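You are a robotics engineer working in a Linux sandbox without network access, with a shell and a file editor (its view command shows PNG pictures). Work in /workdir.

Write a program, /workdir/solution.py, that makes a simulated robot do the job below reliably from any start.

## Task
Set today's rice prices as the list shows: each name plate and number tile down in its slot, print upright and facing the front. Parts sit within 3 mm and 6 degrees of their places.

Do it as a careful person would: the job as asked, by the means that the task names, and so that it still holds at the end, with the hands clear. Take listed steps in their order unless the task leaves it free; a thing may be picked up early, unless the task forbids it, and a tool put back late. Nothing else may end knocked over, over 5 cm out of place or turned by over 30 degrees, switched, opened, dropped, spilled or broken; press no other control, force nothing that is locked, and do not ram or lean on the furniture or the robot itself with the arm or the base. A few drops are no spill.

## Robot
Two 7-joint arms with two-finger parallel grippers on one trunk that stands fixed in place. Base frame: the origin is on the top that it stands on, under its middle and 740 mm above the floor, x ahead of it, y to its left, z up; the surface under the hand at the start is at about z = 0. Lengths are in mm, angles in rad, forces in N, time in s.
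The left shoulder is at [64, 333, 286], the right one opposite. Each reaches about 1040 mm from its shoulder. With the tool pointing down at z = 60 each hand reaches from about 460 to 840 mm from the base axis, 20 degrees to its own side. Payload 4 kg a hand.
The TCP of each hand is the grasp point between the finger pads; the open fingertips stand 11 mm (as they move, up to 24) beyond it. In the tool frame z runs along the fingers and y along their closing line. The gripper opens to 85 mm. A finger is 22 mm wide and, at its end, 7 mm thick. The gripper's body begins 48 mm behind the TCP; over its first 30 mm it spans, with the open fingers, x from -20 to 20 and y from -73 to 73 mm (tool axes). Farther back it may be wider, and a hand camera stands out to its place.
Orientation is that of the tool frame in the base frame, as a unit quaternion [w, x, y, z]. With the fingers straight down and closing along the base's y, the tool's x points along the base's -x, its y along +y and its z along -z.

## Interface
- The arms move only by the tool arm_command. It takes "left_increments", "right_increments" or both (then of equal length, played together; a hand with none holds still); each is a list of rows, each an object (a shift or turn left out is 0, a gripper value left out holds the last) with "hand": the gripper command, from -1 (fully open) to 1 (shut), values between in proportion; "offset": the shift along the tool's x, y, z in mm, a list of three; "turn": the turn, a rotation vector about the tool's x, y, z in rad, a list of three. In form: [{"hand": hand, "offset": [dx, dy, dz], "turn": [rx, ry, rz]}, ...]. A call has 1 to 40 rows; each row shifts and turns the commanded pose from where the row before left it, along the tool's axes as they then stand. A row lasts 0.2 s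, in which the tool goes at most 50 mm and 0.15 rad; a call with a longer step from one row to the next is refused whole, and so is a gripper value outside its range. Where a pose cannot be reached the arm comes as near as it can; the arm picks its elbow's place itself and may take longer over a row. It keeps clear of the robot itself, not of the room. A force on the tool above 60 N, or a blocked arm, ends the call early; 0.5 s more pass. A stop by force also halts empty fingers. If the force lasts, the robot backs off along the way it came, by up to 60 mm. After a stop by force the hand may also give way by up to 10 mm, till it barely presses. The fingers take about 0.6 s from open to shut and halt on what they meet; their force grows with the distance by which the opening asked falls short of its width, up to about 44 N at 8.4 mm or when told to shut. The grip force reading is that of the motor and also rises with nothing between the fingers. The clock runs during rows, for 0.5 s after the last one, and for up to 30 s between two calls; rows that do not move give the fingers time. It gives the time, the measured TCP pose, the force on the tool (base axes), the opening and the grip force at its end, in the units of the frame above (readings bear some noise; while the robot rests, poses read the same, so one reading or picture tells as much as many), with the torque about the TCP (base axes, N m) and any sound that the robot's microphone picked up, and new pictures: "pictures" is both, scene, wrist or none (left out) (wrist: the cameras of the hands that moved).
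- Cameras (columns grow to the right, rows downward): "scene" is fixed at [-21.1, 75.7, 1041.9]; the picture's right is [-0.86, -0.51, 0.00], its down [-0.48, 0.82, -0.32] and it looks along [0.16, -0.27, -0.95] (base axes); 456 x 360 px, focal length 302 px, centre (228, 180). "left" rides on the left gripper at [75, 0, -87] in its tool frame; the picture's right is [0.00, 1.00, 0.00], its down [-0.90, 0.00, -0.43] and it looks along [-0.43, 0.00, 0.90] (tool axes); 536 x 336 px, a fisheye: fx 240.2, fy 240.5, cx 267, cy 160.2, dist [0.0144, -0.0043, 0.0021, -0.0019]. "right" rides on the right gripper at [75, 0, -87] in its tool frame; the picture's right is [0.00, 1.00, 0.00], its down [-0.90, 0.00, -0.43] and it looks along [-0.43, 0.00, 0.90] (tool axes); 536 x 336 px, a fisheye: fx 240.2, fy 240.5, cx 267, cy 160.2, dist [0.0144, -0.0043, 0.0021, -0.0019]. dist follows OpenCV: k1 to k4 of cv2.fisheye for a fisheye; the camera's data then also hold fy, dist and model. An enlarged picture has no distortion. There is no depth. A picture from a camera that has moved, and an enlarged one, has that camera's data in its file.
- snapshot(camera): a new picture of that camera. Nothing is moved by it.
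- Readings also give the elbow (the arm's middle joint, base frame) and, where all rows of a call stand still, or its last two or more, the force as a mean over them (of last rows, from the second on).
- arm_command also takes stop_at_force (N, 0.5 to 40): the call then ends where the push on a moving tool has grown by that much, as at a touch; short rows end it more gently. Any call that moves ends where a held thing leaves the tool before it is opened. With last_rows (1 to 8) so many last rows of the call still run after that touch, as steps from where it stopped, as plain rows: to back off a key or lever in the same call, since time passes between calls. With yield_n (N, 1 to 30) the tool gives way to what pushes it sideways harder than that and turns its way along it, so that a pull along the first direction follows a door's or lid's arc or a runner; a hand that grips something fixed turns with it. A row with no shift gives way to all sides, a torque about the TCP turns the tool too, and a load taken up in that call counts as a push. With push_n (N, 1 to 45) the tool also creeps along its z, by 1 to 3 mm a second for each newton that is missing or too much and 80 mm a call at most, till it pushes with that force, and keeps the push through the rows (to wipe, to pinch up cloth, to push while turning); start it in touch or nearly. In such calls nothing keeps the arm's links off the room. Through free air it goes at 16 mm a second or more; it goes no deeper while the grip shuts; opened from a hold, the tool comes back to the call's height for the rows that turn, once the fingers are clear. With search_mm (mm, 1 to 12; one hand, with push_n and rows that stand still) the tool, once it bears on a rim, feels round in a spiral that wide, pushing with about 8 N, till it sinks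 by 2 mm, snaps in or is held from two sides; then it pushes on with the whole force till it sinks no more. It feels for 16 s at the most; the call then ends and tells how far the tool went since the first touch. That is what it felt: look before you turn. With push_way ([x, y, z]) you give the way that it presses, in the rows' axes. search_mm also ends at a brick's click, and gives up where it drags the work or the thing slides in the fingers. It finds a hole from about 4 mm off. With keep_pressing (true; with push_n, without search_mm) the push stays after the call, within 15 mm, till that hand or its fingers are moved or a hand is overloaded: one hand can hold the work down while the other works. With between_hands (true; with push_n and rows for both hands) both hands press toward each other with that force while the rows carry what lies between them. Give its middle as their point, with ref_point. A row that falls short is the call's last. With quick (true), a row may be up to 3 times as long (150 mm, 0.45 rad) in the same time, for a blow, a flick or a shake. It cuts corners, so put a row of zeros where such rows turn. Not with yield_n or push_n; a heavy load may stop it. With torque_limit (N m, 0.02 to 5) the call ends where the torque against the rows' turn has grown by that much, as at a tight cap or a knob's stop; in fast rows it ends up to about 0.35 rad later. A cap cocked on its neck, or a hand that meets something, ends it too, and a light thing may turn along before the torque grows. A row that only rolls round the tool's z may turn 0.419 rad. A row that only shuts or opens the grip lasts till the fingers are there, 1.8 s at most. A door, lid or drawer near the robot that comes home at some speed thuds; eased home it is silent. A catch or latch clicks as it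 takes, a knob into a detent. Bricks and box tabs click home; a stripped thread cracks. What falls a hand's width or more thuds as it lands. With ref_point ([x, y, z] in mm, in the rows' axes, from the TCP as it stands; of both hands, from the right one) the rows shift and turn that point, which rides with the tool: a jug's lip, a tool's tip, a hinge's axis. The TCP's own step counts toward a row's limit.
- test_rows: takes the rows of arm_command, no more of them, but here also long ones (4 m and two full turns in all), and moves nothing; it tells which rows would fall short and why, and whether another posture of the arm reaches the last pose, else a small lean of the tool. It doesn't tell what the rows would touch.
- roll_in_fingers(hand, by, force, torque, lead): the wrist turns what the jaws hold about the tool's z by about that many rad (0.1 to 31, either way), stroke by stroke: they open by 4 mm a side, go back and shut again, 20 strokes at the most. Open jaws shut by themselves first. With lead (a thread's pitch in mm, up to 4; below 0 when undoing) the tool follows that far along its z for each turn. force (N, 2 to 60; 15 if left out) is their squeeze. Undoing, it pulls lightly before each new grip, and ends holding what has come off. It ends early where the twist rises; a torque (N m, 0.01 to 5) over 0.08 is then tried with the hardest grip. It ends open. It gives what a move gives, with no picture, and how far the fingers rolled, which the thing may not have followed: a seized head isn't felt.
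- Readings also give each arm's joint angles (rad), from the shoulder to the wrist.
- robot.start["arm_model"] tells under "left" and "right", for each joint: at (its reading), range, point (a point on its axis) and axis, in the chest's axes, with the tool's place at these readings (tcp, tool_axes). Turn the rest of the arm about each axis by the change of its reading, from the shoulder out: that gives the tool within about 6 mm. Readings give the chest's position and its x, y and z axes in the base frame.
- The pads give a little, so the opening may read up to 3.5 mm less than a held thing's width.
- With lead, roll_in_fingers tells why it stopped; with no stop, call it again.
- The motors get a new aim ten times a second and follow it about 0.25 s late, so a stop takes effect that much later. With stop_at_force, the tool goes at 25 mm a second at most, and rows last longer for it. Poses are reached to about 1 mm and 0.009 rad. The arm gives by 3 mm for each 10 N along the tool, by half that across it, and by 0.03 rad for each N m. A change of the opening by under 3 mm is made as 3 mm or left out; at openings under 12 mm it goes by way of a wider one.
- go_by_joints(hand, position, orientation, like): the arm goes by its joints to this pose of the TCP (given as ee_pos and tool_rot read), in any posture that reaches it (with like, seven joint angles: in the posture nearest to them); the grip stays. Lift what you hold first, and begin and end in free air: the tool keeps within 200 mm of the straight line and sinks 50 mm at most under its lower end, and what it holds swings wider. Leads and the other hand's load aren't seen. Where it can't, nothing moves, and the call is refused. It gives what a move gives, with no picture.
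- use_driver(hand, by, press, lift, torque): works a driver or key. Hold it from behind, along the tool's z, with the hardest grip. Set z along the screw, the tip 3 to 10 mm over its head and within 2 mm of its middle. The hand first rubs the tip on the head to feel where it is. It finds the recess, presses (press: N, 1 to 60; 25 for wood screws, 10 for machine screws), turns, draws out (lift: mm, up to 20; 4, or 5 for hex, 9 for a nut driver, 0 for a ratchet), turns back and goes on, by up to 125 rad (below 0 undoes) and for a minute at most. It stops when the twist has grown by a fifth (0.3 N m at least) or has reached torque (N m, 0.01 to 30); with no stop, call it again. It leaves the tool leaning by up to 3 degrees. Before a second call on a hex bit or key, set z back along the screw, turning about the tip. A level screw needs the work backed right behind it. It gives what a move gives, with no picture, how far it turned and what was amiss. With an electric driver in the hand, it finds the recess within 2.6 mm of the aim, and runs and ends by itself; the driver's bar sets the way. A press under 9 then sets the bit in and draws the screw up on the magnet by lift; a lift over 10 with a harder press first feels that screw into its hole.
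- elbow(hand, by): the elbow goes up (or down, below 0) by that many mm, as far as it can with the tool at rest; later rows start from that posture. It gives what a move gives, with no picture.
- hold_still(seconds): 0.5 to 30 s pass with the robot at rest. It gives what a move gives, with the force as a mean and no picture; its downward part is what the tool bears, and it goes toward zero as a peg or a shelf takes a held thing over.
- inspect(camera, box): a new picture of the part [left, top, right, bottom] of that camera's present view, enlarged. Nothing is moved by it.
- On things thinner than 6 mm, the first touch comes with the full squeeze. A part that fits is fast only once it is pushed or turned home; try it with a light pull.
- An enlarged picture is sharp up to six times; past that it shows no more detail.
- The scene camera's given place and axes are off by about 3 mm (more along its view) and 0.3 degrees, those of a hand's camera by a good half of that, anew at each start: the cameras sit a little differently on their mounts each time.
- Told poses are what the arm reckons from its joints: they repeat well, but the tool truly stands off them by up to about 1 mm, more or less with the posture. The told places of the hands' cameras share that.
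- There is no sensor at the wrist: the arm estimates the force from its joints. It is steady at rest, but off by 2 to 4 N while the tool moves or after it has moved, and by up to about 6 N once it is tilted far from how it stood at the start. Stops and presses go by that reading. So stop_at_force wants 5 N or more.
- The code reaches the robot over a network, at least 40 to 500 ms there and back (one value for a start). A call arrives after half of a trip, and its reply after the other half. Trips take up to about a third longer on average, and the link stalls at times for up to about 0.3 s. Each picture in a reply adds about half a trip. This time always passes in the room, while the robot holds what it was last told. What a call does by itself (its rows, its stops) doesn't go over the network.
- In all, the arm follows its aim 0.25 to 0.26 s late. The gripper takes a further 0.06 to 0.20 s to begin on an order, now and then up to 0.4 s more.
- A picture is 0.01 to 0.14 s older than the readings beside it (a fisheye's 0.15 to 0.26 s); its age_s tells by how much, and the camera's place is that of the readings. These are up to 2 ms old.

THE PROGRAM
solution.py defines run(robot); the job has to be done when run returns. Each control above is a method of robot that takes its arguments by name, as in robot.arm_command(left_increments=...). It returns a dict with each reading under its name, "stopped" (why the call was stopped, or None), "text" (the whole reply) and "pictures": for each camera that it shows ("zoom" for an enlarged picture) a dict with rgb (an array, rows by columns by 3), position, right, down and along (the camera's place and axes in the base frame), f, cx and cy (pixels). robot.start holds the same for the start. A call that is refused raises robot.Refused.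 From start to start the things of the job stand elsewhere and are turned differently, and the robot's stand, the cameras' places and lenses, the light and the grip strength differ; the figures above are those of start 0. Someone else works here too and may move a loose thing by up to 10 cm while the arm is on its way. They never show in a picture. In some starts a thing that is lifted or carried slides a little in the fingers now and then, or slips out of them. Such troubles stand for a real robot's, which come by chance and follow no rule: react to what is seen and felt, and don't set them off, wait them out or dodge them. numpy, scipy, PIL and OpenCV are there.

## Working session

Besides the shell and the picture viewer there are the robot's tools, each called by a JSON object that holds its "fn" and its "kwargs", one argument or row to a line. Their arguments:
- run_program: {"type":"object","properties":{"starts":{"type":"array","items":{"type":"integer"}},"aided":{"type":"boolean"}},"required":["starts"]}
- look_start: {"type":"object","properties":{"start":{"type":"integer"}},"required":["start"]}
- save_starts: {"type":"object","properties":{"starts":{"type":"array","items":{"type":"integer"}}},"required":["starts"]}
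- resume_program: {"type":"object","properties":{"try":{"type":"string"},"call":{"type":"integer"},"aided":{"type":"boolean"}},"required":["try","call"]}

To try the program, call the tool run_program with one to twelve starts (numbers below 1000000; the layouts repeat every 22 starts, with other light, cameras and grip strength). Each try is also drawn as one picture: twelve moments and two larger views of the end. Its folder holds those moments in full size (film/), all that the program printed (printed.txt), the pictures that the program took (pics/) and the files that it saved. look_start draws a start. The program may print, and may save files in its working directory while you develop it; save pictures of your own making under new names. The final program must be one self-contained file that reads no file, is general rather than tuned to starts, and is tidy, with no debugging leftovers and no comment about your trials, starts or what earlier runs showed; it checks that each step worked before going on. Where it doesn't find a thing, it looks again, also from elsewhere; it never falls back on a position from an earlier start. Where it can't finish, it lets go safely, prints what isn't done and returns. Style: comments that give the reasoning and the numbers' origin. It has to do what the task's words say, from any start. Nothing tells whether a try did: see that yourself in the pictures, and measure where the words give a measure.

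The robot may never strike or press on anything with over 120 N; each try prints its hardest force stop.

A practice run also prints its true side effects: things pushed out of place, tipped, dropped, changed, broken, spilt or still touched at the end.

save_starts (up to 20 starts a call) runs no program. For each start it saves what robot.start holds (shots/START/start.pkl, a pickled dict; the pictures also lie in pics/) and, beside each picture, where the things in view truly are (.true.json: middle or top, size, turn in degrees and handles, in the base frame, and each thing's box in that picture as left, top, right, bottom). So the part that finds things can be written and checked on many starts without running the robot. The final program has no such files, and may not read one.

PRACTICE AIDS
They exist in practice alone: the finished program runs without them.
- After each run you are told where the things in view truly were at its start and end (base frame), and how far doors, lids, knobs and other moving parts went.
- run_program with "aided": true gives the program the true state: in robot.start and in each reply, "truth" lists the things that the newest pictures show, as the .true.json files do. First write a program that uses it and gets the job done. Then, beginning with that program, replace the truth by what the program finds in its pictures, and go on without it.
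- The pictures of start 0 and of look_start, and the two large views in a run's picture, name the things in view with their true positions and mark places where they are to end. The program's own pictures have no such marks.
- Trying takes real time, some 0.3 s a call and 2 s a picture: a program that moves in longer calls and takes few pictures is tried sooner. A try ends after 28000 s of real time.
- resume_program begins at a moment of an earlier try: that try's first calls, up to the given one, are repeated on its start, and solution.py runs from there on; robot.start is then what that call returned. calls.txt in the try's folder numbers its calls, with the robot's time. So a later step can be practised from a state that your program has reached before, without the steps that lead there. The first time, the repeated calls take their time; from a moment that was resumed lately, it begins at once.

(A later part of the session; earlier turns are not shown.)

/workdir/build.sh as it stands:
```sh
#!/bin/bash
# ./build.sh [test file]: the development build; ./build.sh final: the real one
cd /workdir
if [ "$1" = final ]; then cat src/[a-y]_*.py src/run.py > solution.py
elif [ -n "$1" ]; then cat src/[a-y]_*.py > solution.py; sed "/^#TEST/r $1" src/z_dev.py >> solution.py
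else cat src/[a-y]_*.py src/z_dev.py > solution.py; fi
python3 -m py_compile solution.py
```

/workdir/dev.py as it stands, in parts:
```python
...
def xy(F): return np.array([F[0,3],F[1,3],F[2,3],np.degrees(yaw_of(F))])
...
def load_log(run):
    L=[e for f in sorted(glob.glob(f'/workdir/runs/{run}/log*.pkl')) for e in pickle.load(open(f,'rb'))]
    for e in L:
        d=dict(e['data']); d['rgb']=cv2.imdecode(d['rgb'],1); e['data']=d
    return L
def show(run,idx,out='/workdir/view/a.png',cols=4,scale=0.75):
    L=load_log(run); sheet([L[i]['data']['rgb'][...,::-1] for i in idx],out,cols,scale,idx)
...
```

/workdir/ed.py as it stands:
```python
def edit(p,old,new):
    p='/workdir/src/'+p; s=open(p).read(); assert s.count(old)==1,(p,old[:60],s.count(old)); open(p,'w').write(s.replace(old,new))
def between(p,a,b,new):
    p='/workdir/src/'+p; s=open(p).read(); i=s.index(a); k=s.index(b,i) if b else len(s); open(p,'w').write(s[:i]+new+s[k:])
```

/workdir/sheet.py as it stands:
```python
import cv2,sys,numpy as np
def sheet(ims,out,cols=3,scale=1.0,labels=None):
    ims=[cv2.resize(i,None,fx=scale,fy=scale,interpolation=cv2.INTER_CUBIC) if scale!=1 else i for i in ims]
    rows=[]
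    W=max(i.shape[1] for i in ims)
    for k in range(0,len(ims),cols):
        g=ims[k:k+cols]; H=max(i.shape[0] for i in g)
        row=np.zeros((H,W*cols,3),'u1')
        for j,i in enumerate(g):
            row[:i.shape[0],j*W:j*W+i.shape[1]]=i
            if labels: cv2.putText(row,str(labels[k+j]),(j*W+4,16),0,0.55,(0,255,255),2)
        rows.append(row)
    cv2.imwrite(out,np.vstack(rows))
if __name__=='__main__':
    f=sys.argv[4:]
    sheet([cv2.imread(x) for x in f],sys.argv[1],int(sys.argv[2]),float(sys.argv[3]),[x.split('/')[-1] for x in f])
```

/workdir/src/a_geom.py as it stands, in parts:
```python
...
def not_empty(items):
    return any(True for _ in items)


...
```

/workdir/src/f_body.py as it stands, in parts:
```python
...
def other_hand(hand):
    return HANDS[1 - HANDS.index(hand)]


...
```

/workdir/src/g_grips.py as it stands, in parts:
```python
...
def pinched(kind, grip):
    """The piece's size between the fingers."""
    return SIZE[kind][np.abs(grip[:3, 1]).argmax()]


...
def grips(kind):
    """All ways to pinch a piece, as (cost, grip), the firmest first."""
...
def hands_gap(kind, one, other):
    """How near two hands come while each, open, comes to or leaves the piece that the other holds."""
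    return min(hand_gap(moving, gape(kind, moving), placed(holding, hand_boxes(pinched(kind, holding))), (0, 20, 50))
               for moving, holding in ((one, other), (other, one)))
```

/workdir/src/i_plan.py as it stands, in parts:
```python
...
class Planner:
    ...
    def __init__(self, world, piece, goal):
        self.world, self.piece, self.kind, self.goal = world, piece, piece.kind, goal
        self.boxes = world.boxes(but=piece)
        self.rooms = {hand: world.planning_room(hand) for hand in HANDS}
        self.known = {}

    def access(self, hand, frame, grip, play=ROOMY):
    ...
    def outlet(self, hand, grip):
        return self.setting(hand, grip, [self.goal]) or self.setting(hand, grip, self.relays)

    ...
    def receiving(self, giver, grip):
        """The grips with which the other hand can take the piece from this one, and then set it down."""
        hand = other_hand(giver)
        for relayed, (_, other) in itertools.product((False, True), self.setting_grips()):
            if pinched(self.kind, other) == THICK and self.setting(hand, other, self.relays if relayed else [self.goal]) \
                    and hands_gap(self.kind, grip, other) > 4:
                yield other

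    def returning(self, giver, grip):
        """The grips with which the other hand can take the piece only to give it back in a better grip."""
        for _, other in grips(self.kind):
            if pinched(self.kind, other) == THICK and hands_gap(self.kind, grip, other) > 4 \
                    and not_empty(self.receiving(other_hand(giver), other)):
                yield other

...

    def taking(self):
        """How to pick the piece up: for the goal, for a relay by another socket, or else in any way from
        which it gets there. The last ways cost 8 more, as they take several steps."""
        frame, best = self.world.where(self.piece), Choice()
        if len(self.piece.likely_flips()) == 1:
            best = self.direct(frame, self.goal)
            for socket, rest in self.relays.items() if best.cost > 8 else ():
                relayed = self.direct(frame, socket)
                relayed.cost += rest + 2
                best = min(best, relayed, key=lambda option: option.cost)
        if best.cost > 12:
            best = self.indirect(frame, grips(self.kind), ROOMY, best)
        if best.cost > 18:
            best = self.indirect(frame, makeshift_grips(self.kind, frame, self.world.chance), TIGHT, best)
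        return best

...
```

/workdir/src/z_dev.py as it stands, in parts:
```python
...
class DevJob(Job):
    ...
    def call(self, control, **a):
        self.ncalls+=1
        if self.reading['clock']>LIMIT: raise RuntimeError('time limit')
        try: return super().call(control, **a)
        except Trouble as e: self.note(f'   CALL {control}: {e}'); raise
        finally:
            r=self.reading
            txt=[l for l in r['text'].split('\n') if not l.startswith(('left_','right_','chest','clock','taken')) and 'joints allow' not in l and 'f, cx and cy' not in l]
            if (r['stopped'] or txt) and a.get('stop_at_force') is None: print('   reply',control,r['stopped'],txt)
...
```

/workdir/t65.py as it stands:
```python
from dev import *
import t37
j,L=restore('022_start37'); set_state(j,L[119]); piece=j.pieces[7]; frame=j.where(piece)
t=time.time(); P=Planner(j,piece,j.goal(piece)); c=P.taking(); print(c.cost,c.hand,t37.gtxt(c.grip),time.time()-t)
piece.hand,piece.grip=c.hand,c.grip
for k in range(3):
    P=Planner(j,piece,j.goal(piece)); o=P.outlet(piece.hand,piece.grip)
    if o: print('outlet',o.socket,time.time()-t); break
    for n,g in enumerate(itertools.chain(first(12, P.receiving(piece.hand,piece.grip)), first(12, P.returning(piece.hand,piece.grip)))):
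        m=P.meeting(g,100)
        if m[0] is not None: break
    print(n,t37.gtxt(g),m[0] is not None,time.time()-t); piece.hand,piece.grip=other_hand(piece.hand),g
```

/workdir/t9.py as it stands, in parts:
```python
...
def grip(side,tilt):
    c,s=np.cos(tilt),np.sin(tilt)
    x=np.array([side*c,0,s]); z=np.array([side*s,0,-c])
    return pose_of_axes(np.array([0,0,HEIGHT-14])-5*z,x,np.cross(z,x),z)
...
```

```bash
cd /workdir && PYTHONPATH=/workdir python3 - <<'E'
from ed import *
between('i_plan.py','    def returning(self','    def taking(self','''    def can_pass(self, giver, grip):
        key = (giver, grip.tobytes())
        if key not in self.passable:
            self.passable[key] = not_empty(self.receiving(giver, grip))
        return self.passable[key]

    def returning(self, giver, grip):
        """The grips with which the other hand can take the piece only to give it back in a better grip."""
        for _, other in grips(self.kind):
            if pinched(self.kind, other) == THICK and hands_gap(self.kind, grip, other) > 4 \\
                    and self.can_pass(other_hand(giver), other):
                yield other

    def onward(self, hand, grip):
        """The added cost of going on from this grip: 5 if the piece has to change hands twice."""
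        if self.outlet(hand, grip) or self.can_pass(hand, grip):
            return 0
        return 5 if not_empty(self.returning(hand, grip)) else np.inf

''')
edit('i_plan.py','        self.known = {}\n','        self.known, self.passable = {}, {}    # what access and can_pass have found\n')
E
OMP_NUM_THREADS=1 timeout 570 python3 t65.py; sed -i "s/and 'f, cx and cy' not in l\]/and 'f, cx and cy' not in l and 'stops so far' not in l]/" src/z_dev.py; ./build.sh exp/drops.py
```

```text
20.31246868484103 right [  1. -20.   0.] w[0.3 1.  0. ] c2 61.58612036705017
0 [28.  0.  0.] w[-1.  0.  0.] c1 True 98.62448525428772
0 [-4.  0. 36.] w[-0.3  0.  -0.9] c1 True 121.60205364227295
outlet ('tile', 0) 142.83998107910156
```

{"fn": "run_program", "kwargs": {
  "starts": [34,37,39,40,41,44],
  "aided": true
}}

```text
start 34: the program ran to its end; ended at 1155 s after 540 calls; force stops 0; side effects: none; picture: runs/028_start34/film.png
truly, at the start (base frame, mm): red rice plate middle [329.0, 574.0, 48.0], turned -116.0 degrees; white rice plate middle [278.0, 598.0, 48.0], turned -116.0 degrees; brown rice plate middle [276.0, 466.0, 48.0], turned -116.0 degrees; sticky rice plate middle [226.0, 490.0, 48.0], turned -116.0 degrees; number five tile middle [231.0, 43.0, 48.0], turned -82.0 degrees; number two tile middle [182.0, 36.0, 48.0], turned -82.0 degrees; number four tile middle [132.0, 29.0, 48.0], turned -82.0 degrees; number four tile middle [241.0, -26.0, 48.0], turned -82.0 degrees; number eight tile middle [192.0, -33.0, 48.0], turned -82.0 degrees; number seven tile middle [143.0, -41.0, 48.0], turned -82.0 degrees; number six tile middle [252.0, -96.0, 48.0], turned -82.0 degrees; number six tile middle [153.0, -110.0, 48.0], turned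 -82.0 degrees; box lid middle [550.0, 546.0, 67.0], turned -103.0 degrees; rice price list middle [551.0, 196.0, 173.0], turned -93.0 degrees; left clip middle [572.0, 642.0, 53.0], turned to -0.0 degrees (shut 0.0, open 100.0); right clip middle [528.0, 450.0, 53.0], turned to -0.0 degrees (shut 0.0, open 100.0)
truly, at the end (base frame, mm): red rice plate middle [294.0, 287.0, 122.0], turned -95.0 degrees; white rice plate middle [249.0, 292.0, 98.0], turned -95.0 degrees; brown rice plate middle [202.0, 296.0, 74.0], turned -95.0 degrees; sticky rice plate middle [157.0, 299.0, 50.0], turned -95.0 degrees; number five tile middle [241.0, 199.0, 98.0], turned -94.0 degrees; number two tile middle [145.0, 153.0, 50.0], turned -94.0 degrees; number four tile middle [191.0, 149.0, 74.0], turned -95.0 degrees; number four tile middle [236.0, 144.0, 98.0], turned -95.0 degrees; number eight tile middle [282.0, 141.0, 122.0], turned -95.0 degrees; number seven tile middle [150.0, 206.0, 50.0], turned -95.0 degrees; number six tile middle [287.0, 194.0, 122.0], turned -95.0 degrees; number six tile middle [195.0, 202.0, 74.0], turned -95.0 degrees; salt carton middle [415.0, -353.0, 45.0], turned -94.0 degrees; plate holder middle [277.0, 532.0, 15.0], turned -116.0 degrees; box lid middle [550.0, 546.0, 67.0], turned -103.0 degrees
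truly, parts that move: left clip turns from 0 (shut) to 100 (open) degrees: -0 at the start, -0 to -0 on the way, -0 at the end; right clip turns from 0 (shut) to 100 (open) degrees: -0 at the start, -0 to -0 on the way, -0 at the end
[153s c67 p12] TEST drop plate from seat 2 at [267.82 426.69 158.83] part 0.41
[154s c68 p12] TROUBLE plate from seat 2: it slipped out of the fingers
[409s c180 p30] TEST fake plate by [-78.69 -19.73  -0.  ]
[418s c187 p33] TROUBLE plate from seat 4: the plate holder was not where it had been
[451s c206 p36] TEST fake tile by [-92.19 -12.66  -0.  ]
[464s c213 p39] TROUBLE tile from seat 3: the tile holder was not where it had been
[554s c261 p46] TEST drop plate from seat 1 at [312.33 510.71 147.38] part 0.26
[555s c262 p46] TROUBLE plate from seat 1: it slipped out of the fingers
[807s c371 p64] TEST drop tile from seat 8 at [243.8    2.   135.04] part 0.16
[808s c372 p64] TROUBLE tile from seat 8: it slipped out of the fingers
[1000s c460 p76] TEST drop plate from seat 3 at [349.82 499.64 151.78] part 0.24
[1002s c461 p76] TROUBLE plate from seat 3: it slipped out of the fingers
END undone [] cpu 214 clock 1155.0

start 37: the program ran to its end; ended at 1801 s after 679 calls; force stops 0; side effects: none; picture: runs/028_start37/film.png
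truly, at the start (base frame, mm): red rice plate middle [208.0, 81.0, 48.0], turned -110.0 degrees; white rice plate middle [155.0, 100.0, 48.0], turned -110.0 degrees; brown rice plate middle [168.0, -32.0, 48.0], turned -110.0 degrees; sticky rice plate middle [115.0, -13.0, 48.0], turned -110.0 degrees; number five tile middle [349.0, -497.0, 48.0], turned -121.0 degrees; number two tile middle [306.0, -472.0, 48.0], turned -121.0 degrees; number four tile middle [263.0, -446.0, 48.0], turned -121.0 degrees; number four tile middle [313.0, -557.0, 48.0], turned -121.0 degrees; number eight tile middle [270.0, -532.0, 48.0], turned -121.0 degrees; number seven tile middle [227.0, -506.0, 48.0], turned -121.0 degrees; number six tile middle [277.0, -617.0, 48.0], turned -121.0 degrees; number six tile middle [191.0, -566.0, 48.0], turned -121.0 degrees; rice price list middle [524.0, -267.0, 173.0], turned -95.0 degrees; number three tile middle [234.0, -592.0, 48.0], turned -121.0 degrees; digit holder middle [270.0, -532.0, 15.0], turned -121.0 degrees; right clip middle [570.0, -9.0, 53.0], turned to -0.0 degrees (shut 0.0, open 100.0)
truly, at the end (base frame, mm): red rice plate middle [341.0, -178.0, 122.0], turned -93.0 degrees; white rice plate middle [295.0, -175.0, 98.0], turned -93.0 degrees; brown rice plate middle [249.0, -174.0, 74.0], turned -93.0 degrees; sticky rice plate middle [203.0, -171.0, 50.0], turned -93.0 degrees; number five tile middle [291.0, -268.0, 98.0], turned -93.0 degrees; number two tile middle [195.0, -318.0, 50.0], turned -93.0 degrees; number four tile middle [288.0, -322.0, 98.0], turned -93.0 degrees; number four tile middle [242.0, -320.0, 74.0], turned -93.0 degrees; number eight tile middle [334.0, -325.0, 122.0], turned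 -93.0 degrees; number seven tile middle [199.0, -264.0, 50.0], turned -93.0 degrees; number six tile middle [245.0, -267.0, 74.0], turned -93.0 degrees; number six tile middle [336.0, -271.0, 122.0], turned -93.0 degrees; number three tile middle [235.0, -594.0, 48.0], turned -121.0 degrees; digit holder middle [268.0, -530.0, 15.0], turned -121.0 degrees; flour carton middle [538.0, 328.0, 45.0], turned -94.0 degrees
truly, parts that move: right clip turns from 0 (shut) to 100 (open) degrees: -0 at the start, -0 to -0 on the way, -0 at the end; left clip turns from 0 (shut) to 100 (open) degrees: -0 at the start, -0 to -0 on the way, -0 at the end
[189s c86 p15] TEST drop tile from seat 2 at [ 226.45 -505.46  127.58] part 0.00
[190s c87 p15] TROUBLE tile from seat 2: it slipped out of the fingers
[630s c239 p41] TEST drop tile from seat 4 at [ 266.17 -479.27  165.54] part 0.25
[632s c240 p41] TROUBLE tile from seat 4: it slipped out of the fingers
[894s c321 p55] TEST fake plate by [ 34.72 -37.38  -0.  ]
[905s c329 p58] TROUBLE plate from seat 4: the plate holder was not where it had been
[958s c346 p60] TROUBLE plate from seat 4: it did not go into the socket
[1014s c369 p63] TEST fake tile by [ 17.51 -20.14  -0.  ]
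[1036s c380 p66] TROUBLE tile from seat 9: the tile holder was not where it had been
[1076s c397 p69] TEST drop tile from seat 9 at [ 245.83 -235.99  153.92] part 1.00
[1077s c398 p69] TROUBLE tile from seat 9: it slipped out of the fingers
[1516s c571 p101] TEST drop plate from seat 3 at [ 306.52 -108.82  178.71] part 0.61
[1518s c572 p101] TROUBLE plate from seat 3: it slipped out of the fingers
[1702s c639 p113] TROUBLE tile from seat 5: it was not where it had been
END undone [] cpu 424 clock 1801.2

start 39: the program ran to its end; ended at 1622 s after 646 calls; force stops 0; side effects: none; picture: runs/028_start39/film.png
truly, at the start (base frame, mm): red rice plate middle [167.0, 187.0, 48.0], turned -66.0 degrees; white rice plate middle [116.0, 164.0, 48.0], turned -66.0 degrees; brown rice plate middle [217.0, 77.0, 48.0], turned -66.0 degrees; sticky rice plate middle [165.0, 54.0, 48.0], turned -66.0 degrees; number five tile middle [360.0, -399.0, 48.0], turned -88.0 degrees; number two tile middle [310.0, -401.0, 48.0], turned -88.0 degrees; number four tile middle [260.0, -403.0, 48.0], turned -88.0 degrees; number four tile middle [362.0, -469.0, 48.0], turned -88.0 degrees; number eight tile middle [312.0, -471.0, 48.0], turned -88.0 degrees; number seven tile middle [262.0, -473.0, 48.0], turned -88.0 degrees; number six tile middle [364.0, -539.0, 48.0], turned -88.0 degrees; number six tile middle [264.0, -543.0, 48.0], turned -88.0 degrees; rice price list middle [541.0, -258.0, 173.0], turned -88.0 degrees; right clip middle [554.0, 69.0, 53.0], turned to -0.0 degrees (shut 0.0, open 100.0); number three tile middle [314.0, -541.0, 48.0], turned -88.0 degrees; box lid middle [569.0, 167.0, 67.0], turned -99.0 degrees
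truly, at the end (base frame, mm): red rice plate middle [331.0, -107.0, 122.0], turned -91.0 degrees; white rice plate middle [285.0, -107.0, 98.0], turned -91.0 degrees; brown rice plate middle [240.0, -105.0, 74.0], turned -91.0 degrees; sticky rice plate middle [193.0, -106.0, 50.0], turned -91.0 degrees; number five tile middle [284.0, -200.0, 98.0], turned -91.0 degrees; number two tile middle [191.0, -253.0, 50.0], turned -90.0 degrees; number four tile middle [283.0, -253.0, 98.0], turned -91.0 degrees; number four tile middle [237.0, -253.0, 74.0], turned -91.0 degrees; number eight tile middle [329.0, -255.0, 122.0], turned -91.0 degrees; number seven tile middle [192.0, -198.0, 50.0], turned -91.0 degrees; number six tile middle [238.0, -200.0, 74.0], turned -91.0 degrees; number six tile middle [330.0, -200.0, 122.0], turned -91.0 degrees; number three tile middle [314.0, -541.0, 48.0], turned -88.0 degrees; flour carton middle [511.0, 405.0, 45.0], turned -92.0 degrees; digit holder middle [312.0, -471.0, 15.0], turned -88.0 degrees; salt carton middle [493.0, -739.0, 45.0], turned -90.0 degrees
truly, parts that move: right clip turns from 0 (shut) to 100 (open) degrees: -0 at the start, -0 to -0 on the way, -0 at the end; left clip turns from 0 (shut) to 100 (open) degrees: -0 at the start, -0 to -0 on the way, -0 at the end
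[123s c55 p12] TEST drop plate from seat 2 at [193.36 -72.23 131.07] part 0.87
[125s c56 p12] TROUBLE plate from seat 2: it slipped out of the fingers
[258s c111 p24] TEST fake plate by [-95.99  -2.01  -0.  ]
[281s c123 p27] TROUBLE plate from seat 4: the plate holder was not where it had been
[312s c141 p30] TEST fake tile by [-2.02 68.2  -0.  ]
[328s c149 p33] TROUBLE tile from seat 9: the tile holder was not where it had been
[357s c160 p34] TEST drop tile from seat 9 at [ 351.4  -298.83  169.8 ] part 0.55
[358s c161 p34] TROUBLE tile from seat 9: it slipped out of the fingers
[676s c275 p50] TEST drop tile from seat 8 at [ 312.   -399.06  154.8 ] part 0.42
[677s c276 p50] TROUBLE tile from seat 8: it slipped out of the fingers
[1099s c451 p74] TEST drop plate from seat 3 at [292.82  45.56 175.52] part 0.51
[1100s c452 p74] TROUBLE plate from seat 3: it slipped out of the fingers
[1212s c491 p82] TROUBLE plate from seat 3: it did not go into the socket
[1237s c501 p83] TROUBLE plate from seat 3: it cannot be made out in the fingers
[1290s c518 p84] TROUBLE plate from seat 3: it did not go into the socket
[1308s c526 p85] TROUBLE plate from seat 3: it cannot be made out in the fingers
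[1356s c540 p86] TROUBLE plate from seat 3: it did not go into the socket
END undone [] cpu 233 clock 1621.6

start 40: the program ran to its end; ended at 139 s after 71 calls; force stops 0; side effects: none; picture: runs/028_start40/film.png
truly, at the start (base frame, mm): red rice plate middle [231.0, 101.0, 48.0], turned -74.0 degrees; white rice plate middle [178.0, 85.0, 48.0], turned -74.0 degrees; brown rice plate middle [265.0, -14.0, 48.0], turned -74.0 degrees; sticky rice plate middle [211.0, -30.0, 48.0], turned -74.0 degrees; number five tile middle [317.0, -491.0, 48.0], turned -98.0 degrees; number two tile middle [268.0, -483.0, 48.0], turned -98.0 degrees; number four tile middle [218.0, -476.0, 48.0], turned -98.0 degrees; number four tile middle [307.0, -560.0, 48.0], turned -98.0 degrees; number eight tile middle [258.0, -552.0, 48.0], turned -98.0 degrees; number seven tile middle [208.0, -545.0, 48.0], turned -98.0 degrees; number six tile middle [297.0, -629.0, 48.0], turned -98.0 degrees; number six tile middle [198.0, -614.0, 48.0], turned -98.0 degrees; right clip middle [577.0, -33.0, 53.0], turned to -0.0 degrees (shut 0.0, open 100.0); number three tile middle [247.0, -622.0, 48.0], turned -98.0 degrees; box lid middle [589.0, 65.0, 67.0], turned -97.0 degrees; rice price list middle [595.0, -330.0, 173.0], turned -96.0 degrees
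truly, at the end (base frame, mm): red rice plate middle [231.0, 101.0, 48.0], turned -74.0 degrees; white rice plate middle [178.0, 85.0, 48.0], turned -74.0 degrees; brown rice plate middle [265.0, -14.0, 48.0], turned -74.0 degrees; sticky rice plate middle [211.0, -30.0, 48.0], turned -74.0 degrees; number five tile middle [317.0, -491.0, 48.0], turned -98.0 degrees; number two tile middle [268.0, -483.0, 48.0], turned -98.0 degrees; number four tile middle [218.0, -476.0, 48.0], turned -98.0 degrees; number four tile middle [307.0, -560.0, 48.0], turned -98.0 degrees; number eight tile middle [258.0, -552.0, 48.0], turned -98.0 degrees; number seven tile middle [208.0, -545.0, 48.0], turned -98.0 degrees; number six tile middle [297.0, -629.0, 48.0], turned -98.0 degrees; number six tile middle [198.0, -614.0, 48.0], turned -98.0 degrees; rice price list middle [595.0, -330.0, 173.0], turned -96.0 degrees; digit holder middle [258.0, -552.0, 15.0], turned -98.0 degrees; number three tile middle [247.0, -622.0, 48.0], turned -98.0 degrees; plate holder middle [221.0, 35.0, 15.0], turned -74.0 degrees
truly, parts that move: right clip turns from 0 (shut) to 100 (open) degrees: -0 at the start, -0 to -0 on the way, -0 at the end
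the pieces' colours do not match the list; looking again
    raise Trouble("the pieces' colours do not match the list")
<run_path>.Trouble: the pieces' colours do not match the list
    raise Trouble(f"the {hand} camera does not make out the board")
<run_path>.Trouble: the left camera does not make out the board
END undone [] cpu 16 clock 138.8

start 41: the program ran to its end; ended at 1792 s after 652 calls; force stops 0; side effects: none; picture: runs/028_start41/film.png
truly, at the start (base frame, mm): red rice plate middle [185.0, 30.0, 48.0], turned -100.0 degrees; white rice plate middle [130.0, 40.0, 48.0], turned -100.0 degrees; brown rice plate middle [164.0, -88.0, 48.0], turned -100.0 degrees; sticky rice plate middle [108.0, -78.0, 48.0], turned -100.0 degrees; number five tile middle [346.0, -477.0, 48.0], turned -82.0 degrees; number two tile middle [297.0, -484.0, 48.0], turned -82.0 degrees; number four tile middle [247.0, -491.0, 48.0], turned -82.0 degrees; number four tile middle [356.0, -546.0, 48.0], turned -82.0 degrees; number eight tile middle [306.0, -553.0, 48.0], turned -82.0 degrees; number seven tile middle [257.0, -560.0, 48.0], turned -82.0 degrees; number six tile middle [365.0, -616.0, 48.0], turned -82.0 degrees; number six tile middle [266.0, -629.0, 48.0], turned -82.0 degrees; right clip middle [552.0, -74.0, 53.0], turned to -0.0 degrees (shut 0.0, open 100.0); box lid middle [569.0, 23.0, 67.0], turned -100.0 degrees; clip box middle [569.0, 23.0, 32.0], turned -100.0 degrees; left clip middle [587.0, 120.0, 53.0], turned to -0.0 degrees (shut 0.0, open 100.0)
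truly, at the end (base frame, mm): red rice plate middle [325.0, -246.0, 122.0], turned -92.0 degrees; white rice plate middle [279.0, -244.0, 98.0], turned -92.0 degrees; brown rice plate middle [198.0, -239.0, 49.0], turned -92.0 degrees; sticky rice plate middle [185.0, -240.0, 50.0], turned -92.0 degrees; number five tile middle [275.0, -337.0, 98.0], turned -93.0 degrees; number two tile middle [181.0, -388.0, 50.0], turned -92.0 degrees; number four tile middle [227.0, -389.0, 74.0], turned -93.0 degrees; number four tile middle [273.0, -391.0, 98.0], turned -92.0 degrees; number eight tile middle [319.0, -393.0, 122.0], turned -92.0 degrees; number seven tile middle [183.0, -334.0, 50.0], turned -92.0 degrees; number six tile middle [229.0, -335.0, 74.0], turned -92.0 degrees; number six tile middle [321.0, -339.0, 122.0], turned -92.0 degrees; number three tile middle [315.0, -622.0, 48.0], turned -82.0 degrees; digit holder middle [306.0, -553.0, 15.0], turned -82.0 degrees; flour carton middle [517.0, 262.0, 45.0], turned -93.0 degrees
truly, parts that move: right clip turns from 0 (shut) to 100 (open) degrees: -0 at the start, -0 to -0 on the way, 0 at the end; left clip turns from 0 (shut) to 100 (open) degrees: -0 at the start, -0 to -0 on the way, -0 at the end
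[147s c64 p14] TEST drop plate from seat 2 at [ 179.58 -225.97  130.12] part 0.90
[149s c65 p14] TROUBLE plate from seat 2: it slipped out of the fingers
[532s c217 p35] TEST fake plate by [-70.34  27.65  -0.  ]
[549s c224 p38] TROUBLE plate from seat 4: the plate holder was not where it had been
[575s c233 p39] TEST drop plate from seat 4 at [ 224.29 -227.78  151.39] part 0.88
[576s c234 p39] TROUBLE plate from seat 4: it slipped out of the fingers
[645s c257 p46] TROUBLE plate from seat 2: there is no way to its slot
[645s c257 p46] TROUBLE plate from seat 4: the plate from seat 2 is in its way
[645s c257 p46] TEST fake tile by [61.69 -5.32 -0.  ]
[692s c267 p49] TROUBLE tile from seat 9: the tile holder was not where it had been
[833s c334 p59] TEST drop tile from seat 7 at [ 273.46 -350.22  178.26] part 1.00
[834s c335 p59] TROUBLE tile from seat 7: it slipped out of the fingers
[1047s c412 p74] TEST drop plate from seat 3 at [209.77  10.65 136.52] part 0.09
[1048s c413 p74] TROUBLE plate from seat 3: it slipped out of the fingers
[1212s c465 p84] TROUBLE plate from seat 3: it slipped out of the fingers
[1494s c579 p106] TROUBLE plate from seat 2: there is no way to its slot
[1494s c579 p106] TROUBLE plate from seat 4: the plate from seat 2 is in its way
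[1580s c597 p112] TROUBLE plate from seat 2: there is no way to its slot
[1580s c597 p112] TROUBLE plate from seat 4: the plate from seat 2 is in its way
tile from seat 9: it is not seen to stand right
[1696s c626 p120] TROUBLE plate from seat 2: there is no way to its slot
[1696s c626 p120] TROUBLE plate from seat 4: the plate from seat 2 is in its way
END undone ['plate from seat 4'] cpu 460 clock 1791.7

start 44: the program ran to its end; ended at 1269 s after 561 calls; force stops 2, the hardest at 86 N; side effects: none; picture: runs/028_start44/film.png
truly, at the start (base frame, mm): red rice plate middle [191.0, 189.0, 48.0], turned -80.0 degrees; white rice plate middle [135.0, 179.0, 48.0], turned -80.0 degrees; brown rice plate middle [212.0, 71.0, 48.0], turned -80.0 degrees; sticky rice plate middle [157.0, 61.0, 48.0], turned -80.0 degrees; number five tile middle [284.0, -346.0, 48.0], turned -101.0 degrees; number two tile middle [234.0, -337.0, 48.0], turned -101.0 degrees; number four tile middle [185.0, -327.0, 48.0], turned -101.0 degrees; number four tile middle [270.0, -415.0, 48.0], turned -101.0 degrees; number eight tile middle [221.0, -406.0, 48.0], turned -101.0 degrees; number seven tile middle [172.0, -396.0, 48.0], turned -101.0 degrees; number six tile middle [257.0, -484.0, 48.0], turned -101.0 degrees; number six tile middle [159.0, -465.0, 48.0], turned -101.0 degrees; rice price list middle [589.0, -213.0, 173.0], turned -84.0 degrees; salt carton middle [577.0, -697.0, 45.0], turned -86.0 degrees; number three tile middle [208.0, -474.0, 48.0], turned -101.0 degrees; right clip middle [584.0, 114.0, 53.0], turned to -0.0 degrees (shut 0.0, open 100.0)
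truly, at the end (base frame, mm): red rice plate middle [373.0, -78.0, 122.0], turned -87.0 degrees; white rice plate middle [327.0, -79.0, 98.0], turned -87.0 degrees; brown rice plate middle [279.0, -83.0, 74.0], turned -87.0 degrees; sticky rice plate middle [235.0, -84.0, 50.0], turned -87.0 degrees; number five tile middle [332.0, -173.0, 98.0], turned -87.0 degrees; number two tile middle [243.0, -232.0, 50.0], turned -87.0 degrees; number four tile middle [335.0, -226.0, 98.0], turned -88.0 degrees; number four tile middle [289.0, -229.0, 74.0], turned -87.0 degrees; number eight tile middle [381.0, -225.0, 122.0], turned -87.0 degrees; number seven tile middle [241.0, -178.0, 50.0], turned -87.0 degrees; number six tile middle [286.0, -175.0, 74.0], turned -87.0 degrees; number six tile middle [378.0, -170.0, 122.0], turned -87.0 degrees; number three tile middle [208.0, -474.0, 48.0], turned -101.0 degrees; flour carton middle [519.0, 446.0, 45.0], turned -88.0 degrees
truly, parts that move: right clip turns from 0 (shut) to 100 (open) degrees: -0 at the start, -0 to -0 on the way, -0 at the end; left clip turns from 0 (shut) to 100 (open) degrees: -0 at the start, -0 to -0 on the way, -0 at the end
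[186s c103 p20] TEST fake plate by [53.41 64.68 -0.  ]
[202s c110 p23] TROUBLE plate from seat 4: the plate holder was not where it had been
[233s c126 p26] TEST fake tile by [19.27 25.24 -0.  ]
[252s c136 p29] TROUBLE tile from seat 9: the tile holder was not where it had been
[273s c145 p30] TEST drop tile from seat 9 at [ 267.89 -470.06  129.92] part 0.05
[274s c146 p30] TROUBLE tile from seat 9: it slipped out of the fingers
[458s c226 p43] TEST drop plate from seat 1 at [323.12 -61.21 176.43] part 0.93
[460s c227 p43] TROUBLE plate from seat 1: it slipped out of the fingers
[714s c325 p61] TROUBLE plate from seat 1: the left arm was stopped (left hand): the force on the tool passed its limit at 78 N (the readings are from after the
[793s c361 p67] TEST drop tile from seat 1 at [ 272.02 -269.51  156.18] part 0.55
[795s c362 p67] TROUBLE tile from seat 1: it slipped out of the fingers
[1006s c439 p79] TEST drop plate from seat 3 at [309.94  73.74 168.09] part 0.47
[1007s c440 p79] TROUBLE plate from seat 3: it slipped out of the fingers
[1159s c507 p90] TROUBLE plate from seat 3: it does not stand in the socket
END undone [] cpu 265 clock 1268.5
```

```bash
cd /workdir; cut -c1-220 runs/028_start40/out.txt | head -40; OMP_NUM_THREADS=1 python3 - <<'E'
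from dev import *
L=load_log('028_start40')
for i,e in enumerate(L): print(i,e['camera'],e['call'],{k:xy(F).round().tolist() for k,F in e['frames'].items()},{k:np.round(v,2).tolist() for k,v in e['cast'].items()} if i in(3,len(L)-1) else '')
show('028_start40',list(range(min(len(L),16))),cols=4,scale=0.6)
E
```

```text
the pieces' colours do not match the list; looking again
Traceback (most recent call last):
  File "solution.py", line 2359, in work
    self.survey()
    ~~~~~~~~~~~^^
  File "solution.py", line 2474, in survey
    super().survey()
    ~~~~~~~~~~~~~~^^
  File "solution.py", line 2425, in survey
    self.stage='survey'; super().survey()
                         ~~~~~~~~~~~~~~^^
  File "solution.py", line 1742, in survey
    self.match()
    ~~~~~~~~~~^^
  File "solution.py", line 1848, in match
    raise Trouble("the pieces' colours do not match the list")
<run_path>.Trouble: the pieces' colours do not match the list

During handling of the above exception, another exception occurred:

Traceback (most recent call last):
  File "solution.py", line 2499, in run
    try: job.work(); job.finish()
         ~~~~~~~~^^
  File "solution.py", line 2362, in work
    self.survey()
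    ~~~~~~~~~~~^^
  File "solution.py", line 2474, in survey
    super().survey()
    ~~~~~~~~~~~~~~^^
  File "solution.py", line 2425, in survey
    self.stage='survey'; super().survey()
                         ~~~~~~~~~~~~~~^^
  File "solution.py", line 1738, in survey
    self.calibrate(hand)
    ~~~~~~~~~~~~~~^^^^^^
  File "solution.py", line 1788, in calibrate
    raise Trouble(f"the {hand} camera does not make out the board")
<run_path>.Trouble: the left camera does not make out the board
END undone [] cpu 16 clock 138.8
0 scene 3 {} 
1 left 4 {} 
2 right 5 {} 
3 left 10 {'list': [592.0, -332.0, -0.0, -96.0], 'board': [291.0, -277.0, -0.0, -89.0], 'tile': [256.0, -556.0, -1.0, -99.0], 'plate': [222.0, 30.0, -0.0, -75.0]} {'scene': [-0.009999999776482582, -0.009999999776482582, -0.05000000074505806], 'left': [0.009999999776482582, -0.019999999552965164, -0.019999999552965164], 'right': [0.07000000029802322, -0.0, -0.009999999776482582]}
4 left 13 {'list': [592.0, -332.0, -0.0, -96.0], 'board': [291.0, -277.0, -0.0, -89.0], 'tile': [256.0, -556.0, -1.0, -99.0], 'plate': [222.0, 30.0, -0.0, -75.0]} 
5 left 16 {'list': [592.0, -332.0, -0.0, -96.0], 'board': [291.0, -277.0, -0.0, -89.0], 'tile': [256.0, -556.0, -1.0, -99.0], 'plate': [222.0, 30.0, -0.0, -75.0]} 
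6 right 22 {'list': [592.0, -332.0, -0.0, -96.0], 'board': [292.0, -275.0, -0.0, -89.0], 'tile': [256.0, -556.0, -1.0, -99.0], 'plate': [222.0, 30.0, -0.0, -75.0]} 
7 right 25 {'list': [592.0, -332.0, -0.0, -96.0], 'board': [292.0, -275.0, -0.0, -89.0], 'tile': [256.0, -556.0, -1.0, -99.0], 'plate': [222.0, 30.0, -0.0, -75.0]} 
8 right 29 {'list': [592.0, -332.0, -0.0, -96.0], 'board': [292.0, -275.0, -0.0, -89.0], 'tile': [256.0, -556.0, -1.0, -99.0], 'plate': [222.0, 30.0, -0.0, -75.0]} 
9 right 32 {'list': [592.0, -332.0, -0.0, -96.0], 'board': [292.0, -275.0, -0.0, -89.0], 'tile': [256.0, -556.0, -1.0, -99.0], 'plate': [222.0, 30.0, -0.0, -75.0]} 
10 right 36 {'list': [592.0, -332.0, -0.0, -96.0], 'board': [292.0, -275.0, -0.0, -89.0], 'tile': [256.0, -556.0, -1.0, -99.0], 'plate': [222.0, 30.0, -0.0, -75.0]} 
11 right 42 {'list': [592.0, -332.0, -0.0, -96.0], 'board': [292.0, -275.0, -0.0, -89.0], 'tile': [256.0, -556.0, -1.0, -99.0], 'plate': [222.0, 36.0, -1.0, -74.0]} 
12 scene 45 {'list': [592.0, -332.0, -0.0, -96.0], 'board': [292.0, -275.0, -0.0, -89.0], 'tile': [258.0, -552.0, -1.0, -98.0], 'plate': [222.0, 36.0, -1.0, -74.0]} 
13 left 46 {'list': [592.0, -332.0, -0.0, -96.0], 'board': [292.0, -275.0, -0.0, -89.0], 'tile': [258.0, -552.0, -1.0, -98.0], 'plate': [222.0, 36.0, -1.0, -74.0]} 
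14 right 47 {'list': [592.0, -332.0, -0.0, -96.0], 'board': [292.0, -275.0, -0.0, -89.0], 'tile': [258.0, -552.0, -1.0, -98.0], 'plate': [222.0, 36.0, -1.0, -74.0]} 
15 left 56 {'list': [593.0, -327.0, -0.0, -96.0], 'board': [233.0, -287.0, -0.0, -89.0], 'tile': [256.0, -552.0, -0.0, -99.0], 'plate': [223.0, 35.0, -0.0, -74.0]} 
16 left 59 {'list': [593.0, -327.0, -0.0, -96.0], 'board': [233.0, -287.0, -0.0, -89.0], 'tile': [256.0, -552.0, -0.0, -99.0], 'plate': [223.0, 35.0, -0.0, -74.0]} 
17 left 62 {'list': [593.0, -327.0, -0.0, -96.0], 'board': [233.0, -287.0, -0.0, -89.0], 'tile': [256.0, -552.0, -0.0, -99.0], 'plate': [223.0, 35.0, -0.0, -74.0]} 
18 left 65 {'list': [593.0, -327.0, -0.0, -96.0], 'board': [233.0, -287.0, -0.0, -89.0], 'tile': [256.0, -552.0, -0.0, -99.0], 'plate': [223.0, 35.0, -0.0, -74.0]} 
19 left 68 {'list': [593.0, -327.0, -0.0, -96.0], 'board': [233.0, -287.0, -0.0, -89.0], 'tile': [256.0, -552.0, -0.0, -99.0], 'plate': [223.0, 35.0, -0.0, -74.0]} 
20 left 71 {'list': [593.0, -327.0, -0.0, -96.0], 'board': [233.0, -287.0, -0.0, -89.0], 'tile': [256.0, -552.0, -0.0, -99.0], 'plate': [223.0, 35.0, -0.0, -74.0]} {'scene': [0.019999999552965164, -0.009999999776482582, -0.03999999910593033], 'left': [0.1899999976158142, -0.05000000074505806, -0.07999999821186066], 'right': [0.18000000715255737, -0.009999999776482582, -0.029999999329447746]}
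```

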